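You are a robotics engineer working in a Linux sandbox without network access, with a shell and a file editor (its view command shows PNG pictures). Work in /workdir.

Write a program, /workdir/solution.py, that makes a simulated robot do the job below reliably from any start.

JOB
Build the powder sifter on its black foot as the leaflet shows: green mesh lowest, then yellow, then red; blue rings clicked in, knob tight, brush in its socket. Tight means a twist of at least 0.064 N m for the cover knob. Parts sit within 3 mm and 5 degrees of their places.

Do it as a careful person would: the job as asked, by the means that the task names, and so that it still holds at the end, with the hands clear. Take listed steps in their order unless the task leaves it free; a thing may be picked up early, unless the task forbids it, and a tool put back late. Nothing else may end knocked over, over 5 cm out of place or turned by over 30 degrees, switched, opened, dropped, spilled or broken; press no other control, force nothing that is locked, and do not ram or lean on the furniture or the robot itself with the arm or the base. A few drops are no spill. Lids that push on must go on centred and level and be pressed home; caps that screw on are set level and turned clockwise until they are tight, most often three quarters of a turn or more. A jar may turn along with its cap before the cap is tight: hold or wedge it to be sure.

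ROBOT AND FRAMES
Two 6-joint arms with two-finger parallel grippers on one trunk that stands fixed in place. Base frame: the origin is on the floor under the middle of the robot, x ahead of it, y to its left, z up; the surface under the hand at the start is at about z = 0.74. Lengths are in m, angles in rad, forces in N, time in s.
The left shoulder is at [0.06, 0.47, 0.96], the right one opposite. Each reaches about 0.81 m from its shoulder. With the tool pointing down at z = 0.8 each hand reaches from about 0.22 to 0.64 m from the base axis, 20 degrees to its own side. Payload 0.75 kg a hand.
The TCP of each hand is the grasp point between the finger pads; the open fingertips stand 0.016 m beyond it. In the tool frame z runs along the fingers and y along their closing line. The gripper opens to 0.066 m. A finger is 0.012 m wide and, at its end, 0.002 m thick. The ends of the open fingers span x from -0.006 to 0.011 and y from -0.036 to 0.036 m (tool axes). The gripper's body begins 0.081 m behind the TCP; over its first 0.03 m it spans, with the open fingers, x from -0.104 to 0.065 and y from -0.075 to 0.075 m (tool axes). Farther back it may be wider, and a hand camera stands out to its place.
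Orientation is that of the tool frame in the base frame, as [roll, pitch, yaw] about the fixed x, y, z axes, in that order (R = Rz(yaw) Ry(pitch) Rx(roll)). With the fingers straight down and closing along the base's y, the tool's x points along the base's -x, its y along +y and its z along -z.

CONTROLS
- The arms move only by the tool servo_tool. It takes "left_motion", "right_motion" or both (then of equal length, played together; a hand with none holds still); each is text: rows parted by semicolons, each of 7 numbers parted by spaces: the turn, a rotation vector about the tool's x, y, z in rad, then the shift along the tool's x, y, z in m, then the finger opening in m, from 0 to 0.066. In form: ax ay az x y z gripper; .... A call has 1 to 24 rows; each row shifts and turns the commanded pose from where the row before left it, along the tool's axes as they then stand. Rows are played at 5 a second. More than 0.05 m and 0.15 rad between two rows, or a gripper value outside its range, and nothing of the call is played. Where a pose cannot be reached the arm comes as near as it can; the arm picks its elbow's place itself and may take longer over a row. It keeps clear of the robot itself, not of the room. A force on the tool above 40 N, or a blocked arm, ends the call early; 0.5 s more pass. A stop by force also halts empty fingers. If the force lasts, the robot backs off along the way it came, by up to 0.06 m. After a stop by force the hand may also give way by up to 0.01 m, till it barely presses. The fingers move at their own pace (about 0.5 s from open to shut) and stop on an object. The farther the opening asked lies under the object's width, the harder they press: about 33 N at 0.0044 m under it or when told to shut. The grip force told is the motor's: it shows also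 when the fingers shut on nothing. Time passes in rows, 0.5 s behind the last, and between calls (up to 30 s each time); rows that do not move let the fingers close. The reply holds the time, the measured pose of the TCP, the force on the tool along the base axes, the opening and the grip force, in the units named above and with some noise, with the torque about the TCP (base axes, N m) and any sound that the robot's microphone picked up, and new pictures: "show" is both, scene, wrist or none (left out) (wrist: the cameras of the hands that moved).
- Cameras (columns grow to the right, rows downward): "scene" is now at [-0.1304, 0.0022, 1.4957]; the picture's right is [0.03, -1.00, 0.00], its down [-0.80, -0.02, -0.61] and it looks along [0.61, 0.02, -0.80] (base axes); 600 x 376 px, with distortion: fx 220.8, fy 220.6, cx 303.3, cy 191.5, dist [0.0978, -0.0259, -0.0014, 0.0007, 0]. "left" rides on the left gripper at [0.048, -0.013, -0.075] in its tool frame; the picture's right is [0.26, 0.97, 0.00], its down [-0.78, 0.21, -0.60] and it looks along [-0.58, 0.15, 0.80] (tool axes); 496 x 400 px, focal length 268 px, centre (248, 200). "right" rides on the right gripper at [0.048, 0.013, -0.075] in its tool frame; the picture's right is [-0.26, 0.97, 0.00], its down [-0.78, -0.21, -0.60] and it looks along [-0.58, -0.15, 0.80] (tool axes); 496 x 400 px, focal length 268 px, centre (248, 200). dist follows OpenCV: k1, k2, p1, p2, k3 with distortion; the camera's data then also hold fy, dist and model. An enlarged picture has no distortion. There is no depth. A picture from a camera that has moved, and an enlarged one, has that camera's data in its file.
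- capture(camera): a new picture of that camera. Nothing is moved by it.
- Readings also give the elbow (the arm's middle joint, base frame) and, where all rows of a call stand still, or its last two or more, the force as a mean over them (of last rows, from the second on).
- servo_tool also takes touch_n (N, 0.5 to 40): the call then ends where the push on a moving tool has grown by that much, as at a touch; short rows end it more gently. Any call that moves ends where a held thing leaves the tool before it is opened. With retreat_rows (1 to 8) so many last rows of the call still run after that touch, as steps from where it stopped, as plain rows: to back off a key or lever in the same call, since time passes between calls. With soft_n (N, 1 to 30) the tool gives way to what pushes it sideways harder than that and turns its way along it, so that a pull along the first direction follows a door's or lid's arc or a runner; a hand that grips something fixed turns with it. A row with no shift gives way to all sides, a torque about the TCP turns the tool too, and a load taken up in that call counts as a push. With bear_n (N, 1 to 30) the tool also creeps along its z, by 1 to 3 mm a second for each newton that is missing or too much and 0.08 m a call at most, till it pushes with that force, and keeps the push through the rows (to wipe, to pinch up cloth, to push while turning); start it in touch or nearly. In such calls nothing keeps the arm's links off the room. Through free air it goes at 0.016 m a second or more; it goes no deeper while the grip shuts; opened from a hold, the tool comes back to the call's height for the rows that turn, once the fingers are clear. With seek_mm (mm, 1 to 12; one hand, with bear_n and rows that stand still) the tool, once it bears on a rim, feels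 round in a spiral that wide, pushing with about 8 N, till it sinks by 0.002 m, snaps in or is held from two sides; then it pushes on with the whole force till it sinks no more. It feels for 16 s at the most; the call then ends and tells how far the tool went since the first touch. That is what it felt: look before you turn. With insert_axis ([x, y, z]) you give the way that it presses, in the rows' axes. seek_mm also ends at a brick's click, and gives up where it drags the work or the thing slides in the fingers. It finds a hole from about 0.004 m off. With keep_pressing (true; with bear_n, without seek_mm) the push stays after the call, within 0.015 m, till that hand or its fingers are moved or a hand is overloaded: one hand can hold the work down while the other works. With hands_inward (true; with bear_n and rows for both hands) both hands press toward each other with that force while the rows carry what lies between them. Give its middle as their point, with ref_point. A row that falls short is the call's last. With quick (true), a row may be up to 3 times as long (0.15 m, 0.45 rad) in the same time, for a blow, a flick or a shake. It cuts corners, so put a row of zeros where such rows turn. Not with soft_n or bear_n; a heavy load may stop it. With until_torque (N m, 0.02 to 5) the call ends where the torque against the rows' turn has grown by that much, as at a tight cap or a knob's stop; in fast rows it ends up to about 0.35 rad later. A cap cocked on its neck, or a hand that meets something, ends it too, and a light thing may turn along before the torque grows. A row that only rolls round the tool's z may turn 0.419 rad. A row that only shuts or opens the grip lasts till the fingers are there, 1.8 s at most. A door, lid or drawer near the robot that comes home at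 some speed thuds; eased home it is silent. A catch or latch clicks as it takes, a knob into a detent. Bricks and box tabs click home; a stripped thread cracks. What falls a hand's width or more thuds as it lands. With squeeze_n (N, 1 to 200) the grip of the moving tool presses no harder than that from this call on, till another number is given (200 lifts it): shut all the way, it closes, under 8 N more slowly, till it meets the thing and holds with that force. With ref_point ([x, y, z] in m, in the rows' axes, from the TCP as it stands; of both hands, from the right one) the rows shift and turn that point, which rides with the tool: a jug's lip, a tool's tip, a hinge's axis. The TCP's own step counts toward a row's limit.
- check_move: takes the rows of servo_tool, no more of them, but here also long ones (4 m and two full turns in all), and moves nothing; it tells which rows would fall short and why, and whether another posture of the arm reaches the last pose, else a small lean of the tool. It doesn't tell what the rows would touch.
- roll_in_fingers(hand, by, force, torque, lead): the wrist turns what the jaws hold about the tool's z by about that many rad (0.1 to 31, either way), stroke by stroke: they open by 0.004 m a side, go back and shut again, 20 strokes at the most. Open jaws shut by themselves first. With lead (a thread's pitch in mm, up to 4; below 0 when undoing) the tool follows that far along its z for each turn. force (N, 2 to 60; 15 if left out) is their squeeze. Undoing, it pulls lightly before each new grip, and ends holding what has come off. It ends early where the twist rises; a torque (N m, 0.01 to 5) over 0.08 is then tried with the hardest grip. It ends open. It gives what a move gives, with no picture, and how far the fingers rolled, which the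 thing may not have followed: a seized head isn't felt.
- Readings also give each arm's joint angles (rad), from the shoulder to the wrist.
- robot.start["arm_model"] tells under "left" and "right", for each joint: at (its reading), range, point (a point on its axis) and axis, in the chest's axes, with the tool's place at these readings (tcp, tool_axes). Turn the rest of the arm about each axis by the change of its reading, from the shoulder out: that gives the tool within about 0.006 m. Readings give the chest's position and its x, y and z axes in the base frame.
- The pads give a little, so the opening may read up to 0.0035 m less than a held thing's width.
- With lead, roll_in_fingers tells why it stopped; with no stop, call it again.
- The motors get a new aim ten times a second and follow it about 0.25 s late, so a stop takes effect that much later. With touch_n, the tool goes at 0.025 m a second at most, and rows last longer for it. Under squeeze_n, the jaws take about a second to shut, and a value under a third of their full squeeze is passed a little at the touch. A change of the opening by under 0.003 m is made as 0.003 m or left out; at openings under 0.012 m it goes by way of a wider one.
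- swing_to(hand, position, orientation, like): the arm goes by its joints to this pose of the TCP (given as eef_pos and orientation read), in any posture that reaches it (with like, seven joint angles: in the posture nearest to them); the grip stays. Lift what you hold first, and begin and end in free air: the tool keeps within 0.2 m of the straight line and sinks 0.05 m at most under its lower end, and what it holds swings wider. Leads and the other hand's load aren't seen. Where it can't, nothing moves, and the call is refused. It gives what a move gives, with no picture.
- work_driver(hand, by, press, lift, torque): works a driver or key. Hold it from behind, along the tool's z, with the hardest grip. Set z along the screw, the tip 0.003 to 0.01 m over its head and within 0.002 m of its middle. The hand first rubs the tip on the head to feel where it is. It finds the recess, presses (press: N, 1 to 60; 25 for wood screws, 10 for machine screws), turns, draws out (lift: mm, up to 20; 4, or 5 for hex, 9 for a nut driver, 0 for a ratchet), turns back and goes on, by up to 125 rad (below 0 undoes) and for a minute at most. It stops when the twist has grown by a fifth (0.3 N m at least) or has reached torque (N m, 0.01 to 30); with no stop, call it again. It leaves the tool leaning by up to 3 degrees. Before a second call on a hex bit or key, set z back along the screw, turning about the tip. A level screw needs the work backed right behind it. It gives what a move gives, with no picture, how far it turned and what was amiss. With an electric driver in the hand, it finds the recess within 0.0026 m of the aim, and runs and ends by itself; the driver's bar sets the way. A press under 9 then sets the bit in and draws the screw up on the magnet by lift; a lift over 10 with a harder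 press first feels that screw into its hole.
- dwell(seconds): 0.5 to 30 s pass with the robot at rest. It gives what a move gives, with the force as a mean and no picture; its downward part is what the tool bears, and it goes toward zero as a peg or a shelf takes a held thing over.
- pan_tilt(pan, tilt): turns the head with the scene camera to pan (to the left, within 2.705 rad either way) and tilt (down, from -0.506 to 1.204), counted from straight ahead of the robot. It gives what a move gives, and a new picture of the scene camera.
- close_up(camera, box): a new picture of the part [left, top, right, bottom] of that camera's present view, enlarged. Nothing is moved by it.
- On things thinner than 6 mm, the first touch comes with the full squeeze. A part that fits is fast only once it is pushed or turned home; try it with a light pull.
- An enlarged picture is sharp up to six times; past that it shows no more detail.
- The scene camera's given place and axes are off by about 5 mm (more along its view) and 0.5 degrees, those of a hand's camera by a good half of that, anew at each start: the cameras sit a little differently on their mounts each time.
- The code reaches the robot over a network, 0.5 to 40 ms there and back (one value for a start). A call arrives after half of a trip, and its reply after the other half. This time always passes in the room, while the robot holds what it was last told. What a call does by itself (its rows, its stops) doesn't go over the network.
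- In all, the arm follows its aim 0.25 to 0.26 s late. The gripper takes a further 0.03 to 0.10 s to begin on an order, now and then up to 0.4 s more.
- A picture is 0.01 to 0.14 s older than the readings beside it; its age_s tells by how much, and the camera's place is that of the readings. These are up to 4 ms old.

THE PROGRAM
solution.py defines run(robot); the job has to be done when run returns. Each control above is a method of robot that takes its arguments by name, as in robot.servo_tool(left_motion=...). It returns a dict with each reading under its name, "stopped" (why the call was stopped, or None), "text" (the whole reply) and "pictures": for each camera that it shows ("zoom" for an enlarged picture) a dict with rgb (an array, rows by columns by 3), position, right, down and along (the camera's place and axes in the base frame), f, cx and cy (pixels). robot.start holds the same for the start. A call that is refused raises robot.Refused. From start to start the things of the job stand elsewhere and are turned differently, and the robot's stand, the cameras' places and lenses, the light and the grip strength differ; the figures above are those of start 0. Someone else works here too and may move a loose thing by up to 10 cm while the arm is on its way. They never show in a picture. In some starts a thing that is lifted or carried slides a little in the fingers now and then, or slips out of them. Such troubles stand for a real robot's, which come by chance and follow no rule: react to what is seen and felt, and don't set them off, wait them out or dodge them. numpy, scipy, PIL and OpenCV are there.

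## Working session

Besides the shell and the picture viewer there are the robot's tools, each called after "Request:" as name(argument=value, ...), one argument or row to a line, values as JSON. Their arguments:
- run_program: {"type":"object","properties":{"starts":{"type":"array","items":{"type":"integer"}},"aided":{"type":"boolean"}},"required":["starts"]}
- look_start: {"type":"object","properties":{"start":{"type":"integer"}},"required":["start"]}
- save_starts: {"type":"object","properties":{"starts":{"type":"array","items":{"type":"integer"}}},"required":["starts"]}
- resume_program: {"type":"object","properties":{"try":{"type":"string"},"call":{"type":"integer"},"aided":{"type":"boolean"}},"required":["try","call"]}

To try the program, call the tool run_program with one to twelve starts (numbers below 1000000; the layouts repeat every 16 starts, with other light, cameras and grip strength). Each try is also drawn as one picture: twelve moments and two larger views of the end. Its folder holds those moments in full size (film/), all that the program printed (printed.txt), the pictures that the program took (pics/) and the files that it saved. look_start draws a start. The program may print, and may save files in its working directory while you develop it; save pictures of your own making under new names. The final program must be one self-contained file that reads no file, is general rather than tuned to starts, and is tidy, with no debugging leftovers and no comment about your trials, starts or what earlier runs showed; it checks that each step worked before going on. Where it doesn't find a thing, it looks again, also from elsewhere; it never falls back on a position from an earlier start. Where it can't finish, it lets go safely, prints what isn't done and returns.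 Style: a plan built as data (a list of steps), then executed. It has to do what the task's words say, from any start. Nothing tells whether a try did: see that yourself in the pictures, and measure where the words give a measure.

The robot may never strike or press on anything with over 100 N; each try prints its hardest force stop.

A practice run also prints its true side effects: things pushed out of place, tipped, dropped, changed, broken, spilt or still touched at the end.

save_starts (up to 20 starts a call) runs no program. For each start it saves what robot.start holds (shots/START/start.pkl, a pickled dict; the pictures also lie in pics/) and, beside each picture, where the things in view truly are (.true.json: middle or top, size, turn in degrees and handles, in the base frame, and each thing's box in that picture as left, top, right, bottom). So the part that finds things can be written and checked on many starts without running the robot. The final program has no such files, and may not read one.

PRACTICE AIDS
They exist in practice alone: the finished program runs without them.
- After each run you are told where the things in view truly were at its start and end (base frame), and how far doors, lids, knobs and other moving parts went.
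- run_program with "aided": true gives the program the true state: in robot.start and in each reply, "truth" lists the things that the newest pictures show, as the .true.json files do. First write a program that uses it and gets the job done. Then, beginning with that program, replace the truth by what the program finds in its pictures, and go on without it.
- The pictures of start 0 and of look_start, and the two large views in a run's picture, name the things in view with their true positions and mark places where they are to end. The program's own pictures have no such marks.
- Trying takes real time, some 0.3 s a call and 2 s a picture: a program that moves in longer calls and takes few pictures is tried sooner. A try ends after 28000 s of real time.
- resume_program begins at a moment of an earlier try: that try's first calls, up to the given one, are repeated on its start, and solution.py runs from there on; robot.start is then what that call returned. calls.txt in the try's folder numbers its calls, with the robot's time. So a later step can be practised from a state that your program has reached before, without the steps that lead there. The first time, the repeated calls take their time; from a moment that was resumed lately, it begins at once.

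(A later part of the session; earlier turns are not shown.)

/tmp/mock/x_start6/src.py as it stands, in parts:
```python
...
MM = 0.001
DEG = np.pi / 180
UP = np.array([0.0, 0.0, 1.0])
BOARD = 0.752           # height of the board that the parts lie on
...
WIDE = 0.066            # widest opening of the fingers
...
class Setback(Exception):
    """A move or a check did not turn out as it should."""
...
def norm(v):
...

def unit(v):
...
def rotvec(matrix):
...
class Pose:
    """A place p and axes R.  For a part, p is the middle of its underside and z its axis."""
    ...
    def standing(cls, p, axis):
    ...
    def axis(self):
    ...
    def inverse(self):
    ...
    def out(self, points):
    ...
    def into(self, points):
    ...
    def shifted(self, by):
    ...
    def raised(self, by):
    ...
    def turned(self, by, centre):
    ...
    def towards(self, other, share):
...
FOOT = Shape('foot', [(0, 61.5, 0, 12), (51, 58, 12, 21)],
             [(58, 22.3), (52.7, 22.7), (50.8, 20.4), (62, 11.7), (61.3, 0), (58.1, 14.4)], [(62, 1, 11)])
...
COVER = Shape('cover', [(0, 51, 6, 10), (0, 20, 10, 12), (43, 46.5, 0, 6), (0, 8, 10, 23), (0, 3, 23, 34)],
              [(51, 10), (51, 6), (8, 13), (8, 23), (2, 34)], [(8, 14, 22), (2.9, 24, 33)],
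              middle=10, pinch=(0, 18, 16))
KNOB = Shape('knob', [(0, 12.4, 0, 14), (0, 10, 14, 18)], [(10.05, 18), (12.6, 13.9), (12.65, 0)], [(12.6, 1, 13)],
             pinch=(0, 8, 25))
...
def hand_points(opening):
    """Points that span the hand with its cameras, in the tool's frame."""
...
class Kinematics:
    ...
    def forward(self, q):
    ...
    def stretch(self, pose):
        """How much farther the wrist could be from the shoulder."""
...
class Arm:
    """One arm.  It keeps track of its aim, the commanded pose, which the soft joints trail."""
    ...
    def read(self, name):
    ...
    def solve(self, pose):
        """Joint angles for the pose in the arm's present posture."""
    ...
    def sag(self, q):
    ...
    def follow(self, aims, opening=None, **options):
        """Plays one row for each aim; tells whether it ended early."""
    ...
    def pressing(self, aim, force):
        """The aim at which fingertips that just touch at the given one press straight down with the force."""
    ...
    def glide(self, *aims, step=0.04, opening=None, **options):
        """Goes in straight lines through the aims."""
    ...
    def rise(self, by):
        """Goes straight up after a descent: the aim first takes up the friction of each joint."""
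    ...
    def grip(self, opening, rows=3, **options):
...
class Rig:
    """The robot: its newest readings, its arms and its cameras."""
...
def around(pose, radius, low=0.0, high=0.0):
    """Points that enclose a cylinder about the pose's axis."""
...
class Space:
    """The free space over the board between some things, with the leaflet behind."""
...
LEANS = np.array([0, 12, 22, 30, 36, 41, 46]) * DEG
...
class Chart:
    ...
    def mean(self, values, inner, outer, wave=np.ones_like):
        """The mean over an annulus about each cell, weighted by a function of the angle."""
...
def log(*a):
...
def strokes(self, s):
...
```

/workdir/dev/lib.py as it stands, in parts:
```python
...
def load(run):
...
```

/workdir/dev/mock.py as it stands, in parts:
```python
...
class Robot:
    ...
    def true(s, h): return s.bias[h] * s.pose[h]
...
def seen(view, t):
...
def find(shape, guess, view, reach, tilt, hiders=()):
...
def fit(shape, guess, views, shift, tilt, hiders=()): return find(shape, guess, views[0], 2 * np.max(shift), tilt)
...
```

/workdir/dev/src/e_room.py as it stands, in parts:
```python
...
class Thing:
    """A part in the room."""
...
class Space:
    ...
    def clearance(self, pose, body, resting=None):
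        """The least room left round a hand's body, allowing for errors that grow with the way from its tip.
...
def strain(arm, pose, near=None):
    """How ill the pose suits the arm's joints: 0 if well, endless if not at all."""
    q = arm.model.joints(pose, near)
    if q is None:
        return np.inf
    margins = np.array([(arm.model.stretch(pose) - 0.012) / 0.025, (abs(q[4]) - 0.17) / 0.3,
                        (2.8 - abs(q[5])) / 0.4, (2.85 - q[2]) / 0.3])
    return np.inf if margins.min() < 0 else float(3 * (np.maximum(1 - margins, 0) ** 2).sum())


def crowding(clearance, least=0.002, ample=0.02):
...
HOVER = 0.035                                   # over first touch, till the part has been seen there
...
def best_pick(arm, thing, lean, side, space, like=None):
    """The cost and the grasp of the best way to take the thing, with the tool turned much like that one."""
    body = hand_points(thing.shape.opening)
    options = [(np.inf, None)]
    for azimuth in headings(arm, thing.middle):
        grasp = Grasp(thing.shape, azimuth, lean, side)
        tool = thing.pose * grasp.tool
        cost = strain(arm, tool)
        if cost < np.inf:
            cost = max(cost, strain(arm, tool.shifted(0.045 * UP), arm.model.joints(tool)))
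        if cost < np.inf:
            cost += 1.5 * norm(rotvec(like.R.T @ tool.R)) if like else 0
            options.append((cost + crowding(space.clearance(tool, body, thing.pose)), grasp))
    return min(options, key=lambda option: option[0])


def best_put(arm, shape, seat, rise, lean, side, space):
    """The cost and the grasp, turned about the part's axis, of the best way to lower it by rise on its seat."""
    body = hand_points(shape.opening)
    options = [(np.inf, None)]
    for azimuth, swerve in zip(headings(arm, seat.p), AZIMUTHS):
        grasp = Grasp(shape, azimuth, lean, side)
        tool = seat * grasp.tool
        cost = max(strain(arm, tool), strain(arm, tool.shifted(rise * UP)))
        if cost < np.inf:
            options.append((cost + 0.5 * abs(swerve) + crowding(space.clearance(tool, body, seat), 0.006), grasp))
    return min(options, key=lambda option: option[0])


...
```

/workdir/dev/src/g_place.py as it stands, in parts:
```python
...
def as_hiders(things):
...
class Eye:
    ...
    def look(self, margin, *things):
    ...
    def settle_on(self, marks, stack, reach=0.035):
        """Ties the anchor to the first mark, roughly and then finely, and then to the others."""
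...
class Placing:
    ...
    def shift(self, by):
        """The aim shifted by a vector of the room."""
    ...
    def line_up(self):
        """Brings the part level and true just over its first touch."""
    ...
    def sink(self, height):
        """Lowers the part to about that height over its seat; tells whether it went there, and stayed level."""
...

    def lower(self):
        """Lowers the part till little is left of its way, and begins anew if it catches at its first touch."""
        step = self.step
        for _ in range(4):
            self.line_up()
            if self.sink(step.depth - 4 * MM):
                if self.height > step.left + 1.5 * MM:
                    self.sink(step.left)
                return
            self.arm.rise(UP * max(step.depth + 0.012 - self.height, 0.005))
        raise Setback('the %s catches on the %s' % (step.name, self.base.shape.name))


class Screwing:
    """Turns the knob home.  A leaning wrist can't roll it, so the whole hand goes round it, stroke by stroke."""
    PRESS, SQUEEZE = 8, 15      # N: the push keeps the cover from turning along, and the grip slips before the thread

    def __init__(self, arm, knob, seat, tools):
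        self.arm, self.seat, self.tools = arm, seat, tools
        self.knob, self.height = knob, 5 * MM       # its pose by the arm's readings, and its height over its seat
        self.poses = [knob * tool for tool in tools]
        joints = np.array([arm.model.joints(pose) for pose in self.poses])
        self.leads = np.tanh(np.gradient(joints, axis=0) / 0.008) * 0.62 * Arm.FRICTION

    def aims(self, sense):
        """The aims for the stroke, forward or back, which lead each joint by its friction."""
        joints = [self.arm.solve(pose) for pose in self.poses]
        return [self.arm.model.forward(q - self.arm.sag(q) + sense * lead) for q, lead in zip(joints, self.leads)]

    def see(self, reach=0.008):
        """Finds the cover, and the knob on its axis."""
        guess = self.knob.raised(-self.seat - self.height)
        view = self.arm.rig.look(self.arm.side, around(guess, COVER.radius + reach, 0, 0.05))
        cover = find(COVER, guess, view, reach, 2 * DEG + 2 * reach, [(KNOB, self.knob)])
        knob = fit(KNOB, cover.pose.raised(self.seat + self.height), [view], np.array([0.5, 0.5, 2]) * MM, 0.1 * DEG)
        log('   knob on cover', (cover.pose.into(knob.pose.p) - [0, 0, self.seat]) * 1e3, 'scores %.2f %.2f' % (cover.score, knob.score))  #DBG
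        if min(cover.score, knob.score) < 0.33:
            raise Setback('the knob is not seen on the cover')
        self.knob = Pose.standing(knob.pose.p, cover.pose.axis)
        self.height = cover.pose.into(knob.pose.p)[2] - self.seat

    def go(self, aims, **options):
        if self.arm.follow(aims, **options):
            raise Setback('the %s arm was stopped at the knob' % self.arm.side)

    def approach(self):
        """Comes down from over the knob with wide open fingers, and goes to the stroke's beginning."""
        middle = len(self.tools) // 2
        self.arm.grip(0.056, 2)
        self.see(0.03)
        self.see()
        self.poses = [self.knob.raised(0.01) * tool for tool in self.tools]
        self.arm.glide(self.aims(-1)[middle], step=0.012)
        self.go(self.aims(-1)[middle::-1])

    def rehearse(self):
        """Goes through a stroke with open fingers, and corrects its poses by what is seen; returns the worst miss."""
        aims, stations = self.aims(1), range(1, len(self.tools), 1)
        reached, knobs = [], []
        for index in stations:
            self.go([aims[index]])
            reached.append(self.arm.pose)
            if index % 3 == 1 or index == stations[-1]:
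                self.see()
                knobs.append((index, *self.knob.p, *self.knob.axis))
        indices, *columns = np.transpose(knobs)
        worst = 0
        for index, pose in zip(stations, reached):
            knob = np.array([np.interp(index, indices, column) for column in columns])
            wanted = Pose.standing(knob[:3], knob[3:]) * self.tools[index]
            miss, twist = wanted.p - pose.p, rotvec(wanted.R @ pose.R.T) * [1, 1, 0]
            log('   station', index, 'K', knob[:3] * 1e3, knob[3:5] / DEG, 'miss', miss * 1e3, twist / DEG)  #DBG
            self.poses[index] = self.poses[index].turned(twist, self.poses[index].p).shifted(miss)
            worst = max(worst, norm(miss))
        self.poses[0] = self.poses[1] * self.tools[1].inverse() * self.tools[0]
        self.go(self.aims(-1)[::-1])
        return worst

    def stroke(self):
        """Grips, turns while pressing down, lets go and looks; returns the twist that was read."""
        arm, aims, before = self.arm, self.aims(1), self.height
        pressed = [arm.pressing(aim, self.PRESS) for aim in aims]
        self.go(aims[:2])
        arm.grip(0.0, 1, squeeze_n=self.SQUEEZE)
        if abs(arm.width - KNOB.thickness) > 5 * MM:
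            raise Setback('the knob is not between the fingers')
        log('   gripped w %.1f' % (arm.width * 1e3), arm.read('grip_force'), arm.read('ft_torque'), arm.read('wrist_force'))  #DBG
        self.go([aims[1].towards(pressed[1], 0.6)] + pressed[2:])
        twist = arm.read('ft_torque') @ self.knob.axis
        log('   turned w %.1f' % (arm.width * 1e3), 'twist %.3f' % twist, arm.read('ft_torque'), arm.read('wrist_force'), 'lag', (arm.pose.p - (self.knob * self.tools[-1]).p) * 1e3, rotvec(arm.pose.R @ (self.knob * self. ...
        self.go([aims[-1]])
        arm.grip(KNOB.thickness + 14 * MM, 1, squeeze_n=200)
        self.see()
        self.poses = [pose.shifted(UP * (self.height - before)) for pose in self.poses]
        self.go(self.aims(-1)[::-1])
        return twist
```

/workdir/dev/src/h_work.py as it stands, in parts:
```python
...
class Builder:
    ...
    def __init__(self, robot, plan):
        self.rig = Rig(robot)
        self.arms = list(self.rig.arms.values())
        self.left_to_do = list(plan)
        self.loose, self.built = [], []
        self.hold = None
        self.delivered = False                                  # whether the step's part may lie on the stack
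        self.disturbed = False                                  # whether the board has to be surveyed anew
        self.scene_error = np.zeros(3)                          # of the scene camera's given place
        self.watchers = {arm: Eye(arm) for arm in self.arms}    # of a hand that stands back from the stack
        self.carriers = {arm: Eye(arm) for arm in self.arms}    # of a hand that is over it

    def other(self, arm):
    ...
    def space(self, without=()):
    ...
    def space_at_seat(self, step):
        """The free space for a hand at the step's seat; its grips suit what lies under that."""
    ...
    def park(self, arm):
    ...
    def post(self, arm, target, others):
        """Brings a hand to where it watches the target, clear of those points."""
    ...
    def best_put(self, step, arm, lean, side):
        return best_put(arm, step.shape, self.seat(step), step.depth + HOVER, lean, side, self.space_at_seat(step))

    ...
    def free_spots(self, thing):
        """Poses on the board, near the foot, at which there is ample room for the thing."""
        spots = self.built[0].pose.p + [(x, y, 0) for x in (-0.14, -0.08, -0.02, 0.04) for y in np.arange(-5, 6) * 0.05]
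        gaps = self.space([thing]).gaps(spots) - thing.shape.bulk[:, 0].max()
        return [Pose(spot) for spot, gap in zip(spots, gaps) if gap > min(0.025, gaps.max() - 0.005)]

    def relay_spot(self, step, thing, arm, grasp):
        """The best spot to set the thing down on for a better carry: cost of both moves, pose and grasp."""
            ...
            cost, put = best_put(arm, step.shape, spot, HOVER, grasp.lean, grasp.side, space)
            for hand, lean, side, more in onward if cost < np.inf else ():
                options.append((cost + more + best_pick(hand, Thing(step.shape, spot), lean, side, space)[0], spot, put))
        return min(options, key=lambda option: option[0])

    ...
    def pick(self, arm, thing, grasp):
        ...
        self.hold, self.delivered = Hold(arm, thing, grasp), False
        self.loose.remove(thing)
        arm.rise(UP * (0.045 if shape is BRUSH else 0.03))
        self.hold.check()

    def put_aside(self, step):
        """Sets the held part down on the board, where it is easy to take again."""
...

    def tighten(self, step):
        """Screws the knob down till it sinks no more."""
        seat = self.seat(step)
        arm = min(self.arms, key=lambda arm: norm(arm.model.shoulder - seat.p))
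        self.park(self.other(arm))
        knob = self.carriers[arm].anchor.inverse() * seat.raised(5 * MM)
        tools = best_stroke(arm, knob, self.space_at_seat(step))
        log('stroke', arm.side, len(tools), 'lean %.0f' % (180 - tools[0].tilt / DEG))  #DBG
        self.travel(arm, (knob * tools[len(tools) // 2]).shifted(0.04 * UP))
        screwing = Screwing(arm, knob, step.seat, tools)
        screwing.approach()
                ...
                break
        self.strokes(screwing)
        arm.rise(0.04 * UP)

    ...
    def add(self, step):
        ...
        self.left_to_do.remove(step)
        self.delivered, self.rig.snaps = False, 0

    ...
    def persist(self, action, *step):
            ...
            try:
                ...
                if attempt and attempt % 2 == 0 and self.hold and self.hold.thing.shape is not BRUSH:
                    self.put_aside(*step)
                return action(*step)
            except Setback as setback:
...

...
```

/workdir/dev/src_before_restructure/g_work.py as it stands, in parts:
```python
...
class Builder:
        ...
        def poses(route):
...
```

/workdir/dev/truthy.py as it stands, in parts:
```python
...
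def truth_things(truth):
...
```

```bash
cd /workdir/dev; cp -r src src_r19; python - <<'E'
import re
def sub(path, old, new, n=1):
    s=open(path).read(); assert s.count(old)>=1, (path, old); assert n!=1 or s.count(old)==1, (path, old, s.count(old)); open(path,'w').write(s.replace(old,new))
# reach margins
sub('src/e_room.py', """    margins = np.array([(arm.model.stretch(pose) - 0.012) / 0.025, (abs(q[4]) - 0.17) / 0.3,
                        (2.8 - abs(q[5])) / 0.4, (2.85 - q[2]) / 0.3])""",
"""    margins = np.array([(arm.model.stretch(pose) - 0.012) / 0.025, (1.2 - q[1]) / 0.15, (2.85 - q[2]) / 0.3,
                        (abs(q[4]) - 0.17) / 0.3, (2.8 - abs(q[5])) / 0.4])""")
sub('src/e_room.py', """    \"\"\"The cost and the grasp, turned about the part's axis, of the best way to lower it by rise on its seat.\"\"\"""",
"""    \"\"\"The cost and the grasp, turned about the part's axis, of the best way to lower it by rise on its seat.

    Some reach is kept in hand, as it may take that to set the part level.
    \"\"\"""")
sub('src/e_room.py', """        if cost < np.inf:
            options.append((cost + 0.5 * abs(swerve) + crowding(space.clearance(tool, body, seat), 0.006), grasp))""",
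"""        if cost < np.inf:
            cost += crowding(arm.model.stretch(tool), 0.021, 0.045, 4) + 0.5 * abs(swerve)
            options.append((cost + crowding(space.clearance(tool, body, seat), 0.006), grasp))""".replace("crowding(arm.model.stretch(tool), 0.021, 0.045, 4)","3 * max((0.045 - arm.model.stretch(tool)) / 0.02, 0) ** 2"))
# builder: shunned ways, vacated spots
sub('src/h_work.py', """        self.hold = None
        self.delivered = False                                  # whether""", """        self.hold = None
        self.vacated = []                                       # places on the board that parts were taken from
        self.shunned = []                                       # the holds in which the step has failed
        self.delivered = False                                  # whether""")
sub('src/h_work.py', """        return best_put(arm, step.shape, self.seat(step), step.depth + HOVER, lean, side, self.space_at_seat(step))""",
"""        cost, put = best_put(arm, step.shape, self.seat(step), step.depth + HOVER, lean, side, self.space_at_seat(step))
        return cost + 3 * sum(hold.arm is arm and hold.lean >= lean for hold in self.shunned), put""")
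sub('src/h_work.py', """        \"\"\"Poses on the board, near the foot, at which there is ample room for the thing.\"\"\"
        spots = self.built[0].pose.p + [(x, y, 0) for x in (-0.14, -0.08, -0.02, 0.04) for y in np.arange(-5, 6) * 0.05]
        gaps = self.space([thing]).gaps(spots) - thing.shape.bulk[:, 0].max()
        return [Pose(spot) for spot, gap in zip(spots, gaps) if gap > min(0.025, gaps.max() - 0.005)]""",
"""        \"\"\"Poses on the board, near the foot or where parts have lain, at which there is room for the thing.\"\"\"
        spots = self.built[0].pose.p + [(x, y, 0) for x in (-0.14, -0.08, -0.02, 0.04) for y in np.arange(-5, 6) * 0.05]
        spots = np.vstack([spots, *self.vacated])
        gaps = self.space([thing]).gaps(spots) - thing.shape.bulk[:, 0].max()
        return [Pose(spot) for spot, gap in zip(spots, gaps) if gap > min(0.02, gaps.max() - 0.005)]""")
sub('src/h_work.py', """            for hand, lean, side, more in onward if cost < np.inf else ():
                options.append((cost + more + best_pick(hand, Thing(step.shape, spot), lean, side, space)[0], spot, put))""",
"""            if cost < np.inf:
                ways = [more + best_pick(hand, Thing(step.shape, spot), lean, side, space)[0] for hand, lean, side, more in onward]
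                options.append((cost + min(ways + [30]), spot, put))""")
sub('src/h_work.py', """        self.loose.remove(thing)
        arm.rise(""", """        self.loose.remove(thing)
        self.vacated.append(np.append(thing.pose.p[:2], BOARD))
        arm.rise(""")
sub('src/h_work.py', """                    self.put_aside(*step)
                return action""", """                    self.shunned.append(self.hold)
                    self.put_aside(*step)
                return action""")
sub('src/h_work.py', """        self.delivered, self.rig.snaps = False, 0""", """        self.delivered, self.shunned, self.rig.snaps = False, [], 0""")
# knob: ease on instead of lifting
sub('src/g_place.py', """    def lower(self):
        \"\"\"Lowers the part till little is left of its way, and begins anew if it catches at its first touch.\"\"\"
        step = self.step
        for _ in range(4):
            self.line_up()
            if self.sink(step.depth - 4 * MM):""", """    def ease_on(self):
        \"\"\"Edges a knob that has caught on its stud to the middle; lifted, it might take the cover along.\"\"\"
        for _ in range(10):
            if self.height < self.step.left + 2.2 * MM:
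                return True
            self.arm.glide(self.shift(unit((self.seat.p - self.seen.p) * [1, 1, 0]) * 1.3 * MM - 0.2 * MM * UP))
            self.see()
        return False

    def lower(self):
        \"\"\"Lowers the part till little is left of its way, and begins anew if it catches at its first touch.\"\"\"
        step = self.step
        for _ in range(4):
            self.line_up()
            entered = self.sink(step.depth - 4 * MM)
            if self.ease_on() if step.screws else entered:""")
s=open('src/g_place.py').read()
i=s.index('class Screwing:')
s=s[:i]+'''class Screwing:
    """Turns the knob home.  A leaning wrist can't roll it, so the whole hand goes round it, stroke by stroke."""
    LIGHT, FIRM = 6, 14     # N, pushes that keep the cover from turning along: on the way down, and at the end
    SQUEEZE = 25            # N
    TIGHT = 0.064           # N m

    def __init__(self, arm, knob, step, tools):
        self.arm, self.seat, self.tools = arm, step.seat, tools
        self.knob, self.height = knob, step.left    # its pose by the arm's readings, and its height over its seat
        self.poses = [knob * tool for tool in tools]
        joints = np.array([arm.model.joints(pose) for pose in self.poses])
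        self.leads = np.tanh(np.gradient(joints, axis=0) / 0.008) * 0.62 * Arm.FRICTION

    def aims(self, sense):
        """The aims for the stroke, forward or back, which lead each joint by its friction."""
        joints = [self.arm.solve(pose) for pose in self.poses]
        return [self.arm.model.forward(q - self.arm.sag(q) + sense * lead) for q, lead in zip(joints, self.leads)]

    def see(self, reach=0.008):
        """Finds the cover, and the knob on its axis."""
        guess = self.knob.raised(-self.seat - self.height)
        view = self.arm.rig.look(self.arm.side, around(guess, COVER.radius + reach, 0, 0.05))
        cover = find(COVER, guess, view, reach, 2 * DEG + 2 * reach, [(KNOB, self.knob)])
        knob = fit(KNOB, cover.pose.raised(self.seat + self.height), [view], np.array([0.5, 0.5, 2]) * MM, 0.1 * DEG)
        log('   knob on cover', (cover.pose.into(knob.pose.p) - [0, 0, self.seat]) * 1e3, 'scores %.2f %.2f' % (cover.score, knob.score))  #DBG
        if min(cover.score, knob.score) < 0.33:
            raise Setback('the knob is not seen on the cover')
        self.knob = Pose.standing(knob.pose.p, cover.pose.axis)
        self.height = cover.pose.into(knob.pose.p)[2] - self.seat

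    def go(self, aims):
        if self.arm.follow(aims):
            raise Setback('the %s arm was stopped at the knob' % self.arm.side)

    def approach(self):
        """Comes down from over the knob with wide open fingers, and goes to the stroke's beginning."""
        middle = len(self.tools) // 2
        self.arm.grip(0.056, 2)
        self.see(0.03)
        self.see()
        self.poses = [self.knob.raised(0.01) * tool for tool in self.tools]
        self.arm.glide(self.aims(-1)[middle], step=0.012)
        self.go(self.aims(-1)[middle::-1])

    def rehearse(self):
        """Goes through a stroke with open fingers, and corrects its poses by what is seen; returns the worst miss."""
        aims, stations = self.aims(1), range(1, len(self.tools))
        reached, knobs = [], []
        for index in stations:
            self.go([aims[index]])
            reached.append(self.arm.pose)
            if index % 3 == 1 or index == stations[-1]:
                self.see()
                knobs.append((index, *self.knob.p, *self.knob.axis))
        indices, *columns = np.transpose(knobs)
        worst = 0
        for index, pose in zip(stations, reached):
            knob = np.array([np.interp(index, indices, column) for column in columns])
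            wanted = Pose.standing(knob[:3], knob[3:]) * self.tools[index]
            miss, twist = wanted.p - pose.p, rotvec(wanted.R @ pose.R.T) * [1, 1, 0]
            log('   station', index, 'K', knob[:3] * 1e3, knob[3:5] / DEG, 'miss', miss * 1e3, twist / DEG)  #DBG
            self.poses[index] = self.poses[index].turned(twist, self.poses[index].p).shifted(miss)
            worst = max(worst, norm(miss))
        self.poses[0] = self.poses[1] * self.tools[1].inverse() * self.tools[0]
        self.go(self.aims(-1)[::-1])
        return worst

    def stroke(self, push, trim):
        """Grips, turns while pushing down and leaning by trim, lets go and looks; returns the twist that was read."""
        arm, aims, before = self.arm, self.aims(1), self.height
        pressed = [arm.pressing(aim.shifted(trim), push) for aim in aims]
        self.go(aims[:2])
        arm.grip(0.0, 1, squeeze_n=self.SQUEEZE)
        if abs(arm.width - KNOB.thickness) > 5 * MM:
            raise Setback('the knob is not between the fingers')
        self.go([aims[1].towards(pressed[1], 0.6)] + pressed[2:])
        twist = arm.read('ft_torque') @ self.knob.axis
        log('   turned w %.1f' % (arm.width * 1e3), 'twist %.3f' % twist, arm.read('ft_torque'), arm.read('wrist_force'), 'lag', (arm.pose.p - (self.knob * self.tools[-1]).p) * 1e3, rotvec(arm.pose.R @ (self.knob * self.tools[-1]).R.T) / DEG)  #DBG
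        self.go([aims[-1].shifted(trim)])
        arm.grip(KNOB.thickness + 14 * MM, 1, squeeze_n=200)
        self.see()
        self.poses = [pose.shifted(UP * (self.height - before)) for pose in self.poses]
        self.go(self.aims(-1)[::-1])
        return twist

    def run_down(self, offset):
        """Strokes till the knob sinks no more under a firm push, and eases the stack back by its offset meanwhile."""
        home, trim = self.knob.p - offset, np.zeros(3)
        half_turn = int(np.ceil(np.pi / norm(rotvec(self.tools[2].R @ self.tools[-1].R.T))))       # in strokes
        heights, running, stalled, push = [self.height], [], [], self.LIGHT
        for _ in range(24 * half_turn):
            twist = self.stroke(push, trim)
            heights.append(self.height)
            drift = (self.knob.p - home) * [1, 1, 0]
            log('STROKE', len(heights) - 1, 'push', push, 'height %.2f twist %.3f' % (self.height * 1e3, twist), 'drift', drift * 1e3, 'trim', trim * 1e3)  #DBG
            trim = np.clip(trim - 0.35 * drift, -6 * MM, 6 * MM)
            sinks = len(heights) <= half_turn or heights[-1 - half_turn] - self.height > 0.2 * MM
            (running if sinks or push == self.LIGHT else stalled).append(twist)
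            push = self.LIGHT if sinks and self.height > 0.5 * MM else self.FIRM
            if stalled and self.height < 0.8 * MM:
                firm = max(stalled) - np.median(running) > self.TIGHT
                if len(stalled) > 1 and (firm and norm(drift) < 1.2 * MM or len(stalled) > 5):
                    return
        raise Setback('the knob does not go down')
'''
open('src/g_place.py','w').write(s)
sub('src/h_work.py', """    def tighten(self, step):
        \"\"\"Screws the knob down till it sinks no more.\"\"\"
        seat = self.seat(step)
""", """    def stack_offset(self, top):
        \"\"\"How far the part on top stands off the foot's axis, by the crossed sights of both hands.\"\"\"
        foot, weights, pulls = self.built[0], np.zeros((3, 3)), np.zeros(3)
        for arm in self.arms:
            self.park(self.other(arm))
            eye = self.post(arm, foot.pose.p + 0.07 * UP, self.other(arm).pose.out(hand_points(WIDE)))
            eye.settle_on([foot], self.built)
            found = find(top.shape, top.pose, eye.look(0.014, top), 0.012, 0.5 * DEG, as_hiders(self.built))
            log('   OFFSET', arm.side, (found.pose.p - top.pose.p) * 1e3, found.score, eye.place)  #DBG
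            if found.score > 0.36:
                sight = unit(top.pose.p - eye.place)
                weight = np.eye(3) - 0.98 * np.outer(sight, sight)
                weights, pulls = weights + weight, pulls + weight @ (found.pose.p - top.pose.p)
        return np.linalg.solve(weights + 0.03 * np.eye(3), pulls) * [1, 1, 0]

    def tighten(self, step):
        \"\"\"Screws the knob down till it is tight.\"\"\"
        seat = self.seat(step)
        offset = self.stack_offset(Thing(KNOB, seat.raised(step.left)))
        log('OFFSET', offset * 1e3)  #DBG
""")
sub('src/h_work.py', "seat.raised(5 * MM)\n        tools", "seat.raised(step.left)\n        tools")
sub('src/h_work.py', "Screwing(arm, knob, step.seat, tools)", "Screwing(arm, knob, step, tools)")
sub('src/h_work.py', "        self.strokes(screwing)\n", "        screwing.run_down(offset)\n")
E
cat mock.py; cat build.py
```

```text
"""Kinematic stand-in for the robot with faked vision, to exercise the logic: mock.py START SEED FAULT_RATE [experiment.py]"""
import sys, os, json, pickle, time
sys.path.insert(0, '/workdir/dev')
import build as _b
start, seed, rate = int(sys.argv[1]), int(sys.argv[2]), float(sys.argv[3])
src = _b.text('lib', *sys.argv[4:5])
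os.makedirs(f'/tmp/mock/x_start{start}', exist_ok=True); os.chdir(f'/tmp/mock/x_start{start}'); open('log.txt', 'w'); open('src.py', 'w').write(src)
exec(compile(src, 'src.py', 'exec'))
exec(open('/workdir/dev/truthy.py').read())
rng = np.random.default_rng(seed)
def fault(k=1.0): return rng.random() < rate * k
record_view = lambda *a: None
S0 = pickle.load(open(f'/workdir/shots/{start}/start.pkl', 'rb'))
parts = truth_things(json.load(open(f'/workdir/shots/{start}/pics/000_scene.true.json'))['things'])
XY = {0: (.55, -.11), 5: (.6, -.11), 11: (.6, -.11), 6: (.55, -.01), 8: (.65, -.01), 9: (.6, -.06), 12: (.6, -.06), 10: (.6, .04), 14: (.6, .04)}.get(start % 16, (.6, -.01))
foot = Pose([XY[0] - .059, XY[1], BOARD]); stack = [Thing(FOOT, foot), Thing(SOCKET, foot.shifted(SOCKET_ON_FOOT))]
SEATS = {PAN: {FOOT: 14.4}, FRAME: {PAN: 29, RING: 12.3, FRAME: 30}, MESH: {FRAME: 25}, RING: {FRAME: 29.7}, SWEEPER: {MESH: 4}, COVER: {RING: 13.3, PAN: 30, FRAME: 31}, KNOB: {COVER: 28}, BRUSH: {SOCKET: -2.5}}
def note(*a): log('      WORLD', *a)
class Robot:
    class Refused(Exception): pass
    def __init__(s):
        s.start = S0; s.t = 0; s.snap = False; s.presses = 0
        s.k = {h: Kinematics(S0['arm_model'][h], np.array(S0['chest position'])) for h in OTHER}
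        s.q = {h: np.delete(S0[h + '_joint angles'], 2) for h in OTHER}
        s.aim = {h: s.k[h].forward(s.q[h]) for h in OTHER}; s.pose = dict(s.aim); s.width = {h: WIDE for h in OTHER}; s.held = {h: None for h in OTHER}
        s.bias = {h: Pose(rng.normal(size=3) * 0.004) for h in OTHER}
        s.mount = {h: s.pose[h].inverse() * View(S0['pictures'][h]).pose for h in OTHER}
    def true(s, h): return s.bias[h] * s.pose[h]
    def set(s, h, aim):
        s.aim[h] = aim; q = s.k[h].joints(aim, s.q[h])
        if q is None: note('unreachable row'); return
        a = Arm.__new__(Arm); a.model = s.k[h]; s.q[h] = q + a.sag(q); before = s.pose[h]; s.pose[h] = s.k[h].forward(s.q[h])
        if s.held[h]:
            t, off = s.held[h]
            if t.shape is KNOB and t in stack and s.squeeze < 100:
                t.pose = Pose(t.pose.p + UP * rotvec(s.pose[h].R @ before.R.T)[2] / 6.28 * 0.0015); cover = [x for x in stack if x.shape is COVER][0]; t.pose.p[2] = max(t.pose.p[2], cover.pose.p[2] + 0.023)
            else: t.pose = s.true(h) * off
    squeeze = 200
    def release(s, h):
        t, _ = s.held[h]; s.held[h] = None
        if t in stack: return
        for b in stack[::-1]:
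            if b.shape in SEATS[t.shape]:
                seat = b.pose.raised(SEATS[t.shape][b.shape] * MM); d = t.pose.p - seat.p
                if norm(d[:2]) < 0.003 and d[2] < 0.02:
                    t.pose = seat; stack.append(t)
                    if fault(1.5) and t.shape is not RING: t.pose = Pose.standing(seat.p + [0.002, 0, 0.009], [0.09, 0, 1]); note('askew', t.shape.name)
                    note('seated', t.shape.name, d * 1e3); return
                break
        p = t.pose.p * [1, 1, 0] + UP * BOARD
        if norm(p - foot.p) < 0.12: p = foot.p + unit(p - foot.p + [-0.01, 0, 0]) * 0.13
        t.pose = Pose(p); note('on board', t.shape.name, p)
    def fingers(s, h, w):
        if s.held[h]:
            if w > s.held[h][0].shape.thickness: s.release(h); s.width[h] = w
            return
        if w < 0.002 < s.width[h]:
            for t in sorted(parts, key=lambda t: abs(t.pose.into(s.true(h).out(TIP))[2] - t.shape.pinch_height)):
                l = t.pose.into(s.true(h).out(TIP))
                if abs(np.hypot(*l[:2]) - t.shape.pinch_radius) < 0.012 and abs(l[2] - t.shape.pinch_height) < 0.016:
                    if t in stack and s.squeeze > 100:
                        if t.shape is RING and s.presses == 0: break
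                        stack.remove(t)
                    s.held[h] = (t, s.true(h).inverse() * t.pose); s.width[h] = t.shape.thickness - 0.0005; return
        s.width[h] = w
    def reply(s, stopped=None, pictures=None):
        r = dict(stopped=stopped, t=s.t, text='heard: snap' if s.snap else '', pictures=pictures or {}); s.snap = False
        for h in OTHER:
            r.update({h + '_eef_pos': s.pose[h].p, h + '_orientation': Rotation.from_matrix(s.pose[h].R).as_euler('xyz'), h + '_width': s.width[h], h + '_joint angles': np.insert(s.q[h], 2, 0),
                      h + '_wrist_force': [0, 0, 0], h + '_ft_torque': [0, 0, 0], h + '_grip_force': 0})
        return r
    def chance(s, h):
        if s.held[h] and s.held[h][0] not in stack and fault(0.3): note('slip'); s.release(h); s.width[h] = 0.0
    def swing_to(s, hand, position, orientation, like):
        if fault(0.3): raise s.Refused('no way')
        s.t += 2.5; s.q[hand] = np.delete(like, 2); s.set(hand, Pose(position, Rotation.from_euler('xyz', orientation).as_matrix())); s.chance(hand)
        if not s.held[hand] and fault(0.2):
            t = min((t for t in parts if t not in stack), key=lambda t: norm(t.pose.p - s.pose[hand].p), default=None)
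            if t and not any(x and x[0] is t for x in s.held.values()) and t.shape is not BRUSH:
                p = t.pose.p + heading(rng.random() * 7) * 0.08
                if all(norm((p - o.pose.p)[:2]) > 0.11 for o in parts + stack if o is not t): t.pose = Pose(p); note('moved', t.shape.name)
        return s.reply()
    def servo_tool(s, left_motion=None, right_motion=None, squeeze_n=None, touch_n=None, **k):
        s.squeeze = squeeze_n or s.squeeze; stop = None
        for h, m in (('left', left_motion), ('right', right_motion)):
            if not m: continue
            rows = np.array([r.split() for r in m.split(';')], float)
            if len(rows) > 24 or np.linalg.norm(rows[:, :3], axis=1).max() > 0.15 or np.linalg.norm(rows[:, 3:6], axis=1).max() > 0.05: note('BAD ROWS', rows); raise s.Refused('rows')
            for r in rows:
                s.t += 0.2; s.fingers(h, r[6]); s.set(h, s.aim[h] * Pose(r[3:6], turn(r[:3])))
                if fault(0.01) or (touch_n and s.held[h] and s.held[h][0].pose.p[2] < BOARD): stop = 'force'; s.aim[h] = s.pose[h]; note('stop'); break
        if left_motion and right_motion:
            s.presses += 1
            if s.presses >= 3 and not fault(3) and len(rows) == 4: s.snap, s.presses = True, -1
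        s.t += 0.5
        return s.reply(stop)
    def picture(s, camera):
        p = dict(S0['pictures'][camera]); p['true'] = s.true(camera) * s.mount[camera] if camera in OTHER else View(p).pose; return p
    def capture(s, camera): return s.reply(pictures={camera: s.picture(camera)})
    def close_up(s, camera, box): return s.reply(pictures={'zoom': s.picture(camera)})
    def pan_tilt(s, pan, tilt): return s.capture('scene')
    def dwell(s, seconds): s.t += seconds; return s.reply()
_init = View.__init__
def _new(self, picture): _init(self, picture); self.true = picture.get('true')
View.__init__ = _new
Rig.panorama = lambda self: self.look('scene')
Rig.measure_mount = lambda self, arm: None
def seen(view, t):
    p = view.pose * view.true.inverse() * t.pose
    return Pose.standing(p.p + rng.normal(size=3) * 0.00015, p.axis + rng.normal(size=3) * 0.002)
def find(shape, guess, view, reach, tilt, hiders=()):
    if fault(0.05): raise Setback('out of sight')
    ps = [seen(view, t) for t in parts + stack[:2] if t.shape.name == shape.name]
    p = min(ps, key=lambda p: norm(p.p - guess.p))
    ok = norm(p.p - guess.p) < 1.3 * reach + 0.004 and not fault(0.15)
    r = Fit(guess.turned(swing_between(guess.axis, p.axis), guess.p).shifted(p.p - guess.p) if ok else guess, 0.6 if ok else 0.2, 200, np.ones(5) * 1e-4)
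    log('   fit', shape.name, (r.pose.p - guess.p) * 1e3, r.score); return r
def fit(shape, guess, views, shift, tilt, hiders=()): return find(shape, guess, views[0], 2 * np.max(shift), tilt)
def search(view, kinds, known):
    kinds, out = list(kinds), []
    for t in parts + stack[:1]:
        if t.kind in kinds and (t not in stack or t.shape is FOOT) and not fault(1) and not any(k.kind == t.kind and norm(k.pose.p - t.pose.p) < 0.04 for k in known):
            kinds.remove(t.kind); out.append(Thing(t.shape, seen(view, t), t.kind[1]))
    return out
robot = Robot(); t0 = time.time()
run(Spy(robot))
print('start', start, 'seed', seed, 'sim %.0f s real %.0f s' % (robot.t, time.time() - t0), 'stack', len(stack) - 2, 'setbacks', open('log.txt').read().count('SETBACK'), 'bad rows', open('log.txt').read().count('BAD ROWS'))
"""build.py final | dev [experiment.py] | lib"""
import sys,glob
def text(mode,extra=None):
    s=''.join(open(f).read() for f in sorted(glob.glob('/workdir/dev/src/*.py')))
    if mode=='final':
        return ''.join(l for l in s.splitlines(True) if '#DBG' not in l).rstrip()+'\n'
    s+=open('/workdir/dev/dbg.py').read()
    if extra: s+=open(extra).read()
    if mode=='dev': s+='\nrun = spied(run)\n'
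    return s
if __name__=='__main__':
    open('/workdir/solution.py','w').write(text(*sys.argv[1:]))
```

```bash
cd /workdir/dev; python - <<'E'
s=open('src/g_place.py').read()
i=s.index('    def run_down(self, offset):')
s=s[:i]+'''    def run_down(self, offset):
        """Strokes till the knob sinks no more under a firm push, and eases the stack back by its offset meanwhile."""
        home, trim = self.knob.p - offset, np.zeros(3)
        half_turn = int(np.ceil(np.pi / norm(rotvec(self.tools[2].R @ self.tools[-1].R.T))))       # in strokes
        heights, pushes, twists, idle = [self.height], [self.LIGHT], [], 0
        for _ in range(24 * half_turn):
            twists.append(self.stroke(pushes[-1], trim))
            heights.append(self.height)
            drift = (self.knob.p - home) * [1, 1, 0]
            log('STROKE', len(twists), 'push', pushes[-1], 'height %.2f twist %.3f' % (self.height * 1e3, twists[-1]), 'drift', drift * 1e3, 'trim', trim * 1e3)  #DBG
            trim = np.clip(trim - 0.35 * drift, -6 * MM, 6 * MM)
            sinks = len(twists) < half_turn or heights[-1 - half_turn] - self.height > 0.2 * MM
            down = self.height < 0.6 * MM
            idle = idle + 1 if down and not sinks and self.LIGHT not in pushes[-half_turn:] else 0
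            tight = np.mean(twists[-2:]) - np.percentile(twists, 40) > self.TIGHT
            if idle > 5 or (idle > 1 and tight and norm(drift) < 1.2 * MM):
                return
            pushes.append(self.LIGHT if sinks and not down else self.FIRM)
        raise Setback('the knob does not go down')
'''
open('src/g_place.py','w').write(s)
s=open('mock.py').read()
s=s.replace("KNOB: {COVER: 28}","KNOB: {COVER: 29}").replace("/ 6.28 * 0.0015","/ 6.28 * 0.001").replace("f'/workdir/shots/{start}/","f'/workdir/shots/{start % 16}/")
open('mock.py','w').write(s)
E
(for s in 0 1 2 3 4 5 6 7; do python mock.py $s 0 0; done) > /tmp/m1.txt 2>&1 & (for s in 8 9 10 11 12 13 14 15; do python mock.py $s 0 0; done) > /tmp/m2.txt 2>&1; wait; cat /tmp/m1.txt /tmp/m2.txt; for s in $(seq 0 15); do echo $s $(grep -e ' plan ' /tmp/mock/x_start$s/log.txt | awk '{printf "%s%s%s ", toupper(substr($4,1,1)), $6, ($NF=="True"?"":"*")}'); done
```

```text
The sifter is built.
start 0 seed 0 sim 1503 s real 13 s stack 16 setbacks 1 bad rows 0
The sifter is built.
start 1 seed 0 sim 1491 s real 9 s stack 16 setbacks 1 bad rows 0
Stopped, as there is no way to take the sweeper. Not done: sweeper, cover, knob, brush.
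start 2 seed 0 sim 554 s real 11 s stack 12 setbacks 8 bad rows 0
The sifter is built.
start 3 seed 0 sim 1035 s real 7 s stack 16 setbacks 0 bad rows 0
The sifter is built.
start 4 seed 0 sim 1494 s real 8 s stack 16 setbacks 1 bad rows 0
The sifter is built.
start 5 seed 0 sim 1187 s real 11 s stack 16 setbacks 0 bad rows 0
The sifter is built.
start 6 seed 0 sim 1005 s real 8 s stack 16 setbacks 0 bad rows 0
The sifter is built.
start 7 seed 0 sim 1008 s real 7 s stack 16 setbacks 0 bad rows 0
The sifter is built.
start 8 seed 0 sim 2066 s real 10 s stack 16 setbacks 1 bad rows 0
The sifter is built.
start 9 seed 0 sim 1098 s real 10 s stack 16 setbacks 0 bad rows 0
The sifter is built.
start 10 seed 0 sim 1624 s real 9 s stack 16 setbacks 2 bad rows 0
The sifter is built.
start 11 seed 0 sim 1124 s real 11 s stack 16 setbacks 2 bad rows 0
The sifter is built.
start 12 seed 0 sim 1209 s real 9 s stack 16 setbacks 0 bad rows 0
The sifter is built.
start 13 seed 0 sim 1058 s real 7 s stack 16 setbacks 0 bad rows 0
The sifter is built.
start 14 seed 0 sim 1161 s real 7 s stack 16 setbacks 0 bad rows 0
The sifter is built.
start 15 seed 0 sim 1611 s real 8 s stack 16 setbacks 1 bad rows 0
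0 R36 R0 R12 R0 R12 R30 R12 R0 R12 L22* R12 R12 R12 L22* R12 L22* R12 R22 L41
1 L36 R36 R36 R30 L36 L36 R36 R36 L36 L41 R36 R36 R46 L41 R41 L36
2 L36 R36 R36 R30 R36 L36 R36 R36 L41 L36 R36 R36 L41 L41 L41 L41 L41 L41 L41 L41
3 L36 R36 R36 R30 L36 L36 R36 R36 R36 L41 R36 R36 L41 L41 R41 L36
4 L36 R30 R36 R30 L36 L36 R36 R36 L41 L41 R36 R36 R36 L41 R41 L36
5 R46 R12 R22 R12 R22 R46 R22 R12 L22* R22 L22* R22 R22 R30 L22* R22 L22* R22 R22 L46
6 L22 R22 R22 R22 R22 L30 R30 R22 L30 L30 R30 R30 L36 L36 R30 L36
7 L36 R30 R36 R30 R36 L36 R36 R36 L36 L41 R36 R36 L41 L41 R41 L36
8 L46 R46 R46 R41 R46 L46 R46 R46 L46 L46 R46 R46 L22* R46 L22* R46 R46 L36
9 L46 R22 R22 R22 R22 L46 R30 R22 L46 L46 R30 R30 L22* R30 L22* R30 R36 L41
10 L22 L22 L30 R41 L30 L30 R46 R46 L30 L30 R46 R46 R46 L41 R46 L36
11 R12 R12 R22 R12 R22 R41 R22 R12 R22 L22* R22 R22 R36 R41 L22* R22 R41 R22 L46
12 L46 R22 R22 R22 R22 L46 R30 R22 R30 L46 R30 R30 L22* R30 L36* R30 R30 L41
13 L36 R36 L36 R30 R36 L36 R36 R36 L36 L41 R36 R36 L41 L41 R41 L36
14 L22 L22 L30 R41 L30 L30 R46 R46 L30 L30 R46 R46 R46 L46 R46 L36
15 R30 R30 R36 R30 L36 L36 R36 R36 R36 L41 R36 R36 L41 L46 R41 L36
```

```bash
cd /workdir/dev; for s in 0 8 10 11; do grep SETBACK /tmp/mock/x_start$s/log.txt; done; grep STROKE /tmp/mock/x_start0/log.txt | sed -n '1,3p;20,26p;48,52p'| cut -c1-170;  grep -v ' fit' /tmp/mock/x_start2/log.txt | tail -22 | cut -c1-170
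```

```text
[931 1255s] SETBACK the knob does not go down
[1248 1431s] SETBACK the knob does not go down
[212 273s] SETBACK the right arm does not reach
[883 1138s] SETBACK the knob does not go down
[386 504s] SETBACK there is no place to watch from
[387 506s] SETBACK there is no place to watch from
[602 757s] STROKE 1 push 6 height 5.68 twist 0.000 drift [-0.6092  0.1279 -0.    ] trim [0. 0. 0.]
[609 767s] STROKE 2 push 6 height 5.40 twist 0.000 drift [-0.3796  0.1547 -0.    ] trim [ 0.2132 -0.0448  0.    ]
[616 778s] STROKE 3 push 6 height 5.27 twist 0.000 drift [-0.1972  0.2529 -0.    ] trim [ 0.3461 -0.0989  0.    ]
[735 958s] STROKE 20 push 14 height 0.15 twist 0.000 drift [-0.5516  0.1614 -0.    ] trim [ 3.473  -0.3345  0.    ]
[742 969s] STROKE 21 push 14 height -0.26 twist 0.000 drift [-0.487   0.1007 -0.    ] trim [ 3.666 -0.391  0.   ]
[749 979s] STROKE 22 push 14 height 0.05 twist 0.000 drift [-0.3584  0.1688 -0.    ] trim [ 3.8365 -0.4262  0.    ]
[756 990s] STROKE 23 push 14 height 0.10 twist 0.000 drift [-0.2776  0.2596 -0.    ] trim [ 3.9619 -0.4853  0.    ]
[763 1000s] STROKE 24 push 14 height -0.04 twist 0.000 drift [-0.4409  0.5175 -0.    ] trim [ 4.0591 -0.5762  0.    ]
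[770 1011s] STROKE 25 push 14 height -0.19 twist 0.000 drift [-0.5427 -0.3486 -0.    ] trim [ 4.2134 -0.7573  0.    ]
[777 1022s] STROKE 26 push 14 height 0.31 twist 0.000 drift [-0.6754  0.1512 -0.    ] trim [ 4.4034 -0.6353  0.    ]
[931 1255s] STROKE 48 push 14 height 0.17 twist 0.000 drift [-0.5211  0.298  -0.    ] trim [ 6.     -1.1345  0.    ]
[1007 1320s] STROKE 1 push 6 height -0.10 twist 0.000 drift [-1.0848  0.439   0.    ] trim [0. 0. 0.]
[1014 1331s] STROKE 2 push 14 height -0.03 twist 0.000 drift [-0.7969  0.487   0.    ] trim [ 0.3797 -0.1537  0.    ]
[1021 1341s] STROKE 3 push 14 height -0.08 twist 0.000 drift [-0.9262  0.1853  0.    ] trim [ 0.6586 -0.3241  0.    ]
[1028 1352s] STROKE 4 push 14 height -0.44 twist 0.000 drift [-0.9615  0.5149 -0.    ] trim [ 0.9828 -0.389   0.    ]
[408 527s] choice inf
[408 527s] SETBACK there is no way to take the sweeper
[410 529s] choice 4.876779761840824
[410 529s] plan left lean 41 [0.6657 0.4372 0.7508] True
[412 532s] choice inf
[412 532s] SETBACK there is no way to take the sweeper
[414 534s] choice 4.947711393118713
[414 534s] plan left lean 41 [0.6658 0.437  0.7507] True
[416 537s] choice inf
[416 537s] SETBACK there is no way to take the sweeper
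[418 539s] choice 4.990613248685268
[418 539s] plan left lean 41 [0.6661 0.4375 0.7505] True
[420 542s] choice inf
[420 542s] SETBACK there is no way to take the sweeper
[422 544s] choice 4.843154335499005
[422 544s] plan left lean 41 [0.6658 0.4374 0.7508] True
[424 547s] choice inf
[424 547s] SETBACK there is no way to take the sweeper
[426 549s] choice 5.0649424205665445
[426 549s] plan left lean 41 [0.6658 0.4376 0.7506] True
[428 552s] choice inf
[428 552s] SETBACK there is no way to take the sweeper
```

```bash
cd /workdir/dev; cat > t26.py <<'E'
from lib import *
import json
exec(open('/workdir/dev/truthy.py').read())
XY = {0: (.55, -.11), 5: (.6, -.11), 11: (.6, -.11), 6: (.55, -.01), 8: (.65, -.01), 9: (.6, -.06), 12: (.6, -.06), 10: (.6, .04), 14: (.6, .04)}
class R: pass
for start in map(int,sys.argv[1].split(',')):
    r=R(); r.start=pickle.load(open(f'/workdir/shots/{start}/start.pkl','rb')); rig=Rig(r)
    parts = truth_things(json.load(open(f'/workdir/shots/{start}/pics/000_scene.true.json'))['things'])
    x,y=XY.get(start,(.6,-.01)); foot=Thing(FOOT,Pose([x-.059,y,BOARD]))
    for t in parts:
        if len(sys.argv)>2 and t.shape.name!=sys.argv[2]: continue
        sp=Space([o for o in parts if o is not t]+[foot] if len(sys.argv)<4 else [foot],[foot])
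        print(start,t.shape.name,t.pose.p,'tilt %.0f'%(t.pose.tilt/DEG),*[' '.join([a.side[0]]+['%.1f'%min(best_pick(a,t,l,s,sp)[0] for s in (-1,1)) for l in LEANS]) for a in rig.arms.values()],sep=' | ')
E
python t26.py 2 sweeper alone; python t26.py 2; grep -v ' fit' /tmp/mock/x_start10/log.txt | grep -B6 -m1 SETBACK | cut -c1-170; grep -v ' fit' /tmp/mock/x_start11/log.txt | grep -B9 -A12 -m1 SETBACK | cut -c1-170
```

```text
2 | sweeper | [0.666  0.4352 0.7506] | tilt 24 | l inf inf inf inf inf 1.6 2.3 | r inf inf inf inf inf inf inf
2 | sweeper | [0.483 0.44  0.752] | tilt 0 | l 0.0 0.0 0.1 0.1 0.1 0.1 0.2 | r inf inf inf inf inf inf inf
2 | sweeper | [ 0.489 -0.184  0.752] | tilt 0 | l inf inf inf inf inf inf inf | r 0.0 0.0 0.1 0.1 0.1 0.1 0.2
2 | pan | [0.6   0.125 0.752] | tilt 0 | l inf 1.0 0.0 0.0 0.0 0.0 0.0 | r inf inf inf inf inf inf inf
2 | frame | [0.334  0.093  0.7515] | tilt 0 | l 0.0 0.0 0.0 0.0 0.0 0.0 0.0 | r 1.1 0.0 0.0 0.0 0.0 0.0 0.0
2 | mesh | [ 0.341 -0.091  0.752] | tilt 0 | l inf 2.1 0.0 0.0 0.0 0.0 0.0 | r 0.0 0.0 0.0 0.0 0.0 0.0 0.0
2 | sweeper | [0.666  0.4352 0.7506] | tilt 24 | l inf inf inf inf inf 3.8 inf | r inf inf inf inf inf inf inf
2 | frame | [0.38   0.253  0.7515] | tilt 0 | l 0.0 0.0 0.0 0.0 0.0 0.0 0.0 | r inf inf inf inf inf inf inf
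2 | mesh | [ 0.369 -0.45   0.752] | tilt 0 | l inf inf inf inf inf inf inf | r 0.0 0.0 0.0 0.0 0.0 0.0 0.1
2 | sweeper | [0.483 0.44  0.752] | tilt 0 | l 0.0 0.0 0.1 0.1 0.1 0.1 0.2 | r inf inf inf inf inf inf inf
2 | frame | [0.346  0.4445 0.7478] | tilt 11 | l 0.0 0.0 0.0 0.0 0.0 0.0 0.0 | r inf inf inf inf inf inf inf
2 | mesh | [ 0.348 -0.234  0.752] | tilt 0 | l inf inf inf inf inf inf inf | r 0.0 0.0 0.0 0.0 0.0 0.0 0.0
2 | sweeper | [ 0.489 -0.184  0.752] | tilt 0 | l inf inf inf inf inf inf inf | r 0.0 0.0 0.1 0.1 0.1 0.1 0.2
2 | cover | [0.495 0.269 0.752] | tilt 0 | l 0.0 0.0 0.0 0.0 0.0 0.0 0.0 | r inf inf inf inf inf inf inf
2 | brush | [0.6    0.381  0.7515] | tilt 0 | l 0.0 0.0 0.0 0.0 0.0 0.0 0.0 | r inf inf inf inf inf inf inf
2 | ring | [ 0.6    -0.145   0.7523] | tilt 0 | l inf inf inf inf inf inf inf | r 1.5 0.0 0.0 0.0 0.1 0.1 0.4
2 | ring | [ 0.6    -0.273   0.7523] | tilt 0 | l inf inf inf inf inf inf inf | r 0.0 0.0 0.0 0.0 0.1 0.1 0.1
2 | ring | [ 0.591  -0.416   0.7523] | tilt 0 | l inf inf inf inf inf inf inf | r 0.0 0.0 0.0 0.0 0.1 0.1 0.1
2 | knob | [ 0.474 -0.375  0.752] | tilt 0 | l inf inf inf inf inf inf inf | r 0.0 0.1 0.1 0.2 0.2 0.3 0.3
[211 272s]    at grasp [ 0.0734 -0.4442  9.3916] [0 0 0]
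[212 272s]       WORLD unreachable row
[212 272s]       WORLD unreachable row
[212 272s]       WORLD unreachable row
[212 272s]       WORLD unreachable row
[212 273s]    width 0.011300000000000001
[212 273s] SETBACK the right arm does not reach
[370 482s]    gap [ 0.324   0.1007 -1.6655] tilt [0.1044 0.0011] [0 0 0] w 11.3
[371 482s]       WORLD seated mesh [ 0.1127 -0.034   1.4272]
[374 487s] SEATED mesh [-0.2312 -0.1209  0.0911] [ 0.0805 -0.2761] 0.6
[374 487s] STEP ring
[374 487s] choice 1.9807006027881888
[374 487s] plan right lean 36 [ 0.6675 -0.528   0.7486] True
[380 497s]    miss [ 0.6649  0.6626 -0.0764] q [-0.2895  0.8505  1.3301  0.9698  0.9158 -1.619 ]
[383 499s]    at grasp [-0.1623 -0.1977  0.025 ] [0 0 0]
[384 500s]    width 0.008
[386 504s] SETBACK there is no place to watch from
[387 506s] SETBACK there is no place to watch from
[392 517s]       WORLD stop
[392 519s]    aside [-0.0993 -0.3956 -3.2679] [0 0 0]
[393 519s]       WORLD on board ring [0.3795 0.0248 0.752 ]
[394 521s] choice 1.297135819159769
[394 521s] plan right lean 41 [0.3785 0.0267 0.752 ] True
[400 530s]    miss [0.6147 0.3491 0.1872] q [ 1.2155  0.8477  1.3157 -0.8445  1.0559  1.8989]
[403 532s]    at grasp [-0.0612 -0.1758  0.0235] [0 0 0]
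[404 533s]    width 0.008
[413 547s]    gap [ -0.3992  -0.3187 -42.39  ] tilt [ 0.134  -0.1527] [0 0 0] w 8.0
[415 550s]    gap [  0.3382   0.096  -17.3676] tilt [0.0762 0.0621] [0 0 0] w 8.0
[417 552s]    gap [ 0.4323  0.1314 -3.5837] tilt [0.0335 0.0633] [0 0 0] w 8.0
```

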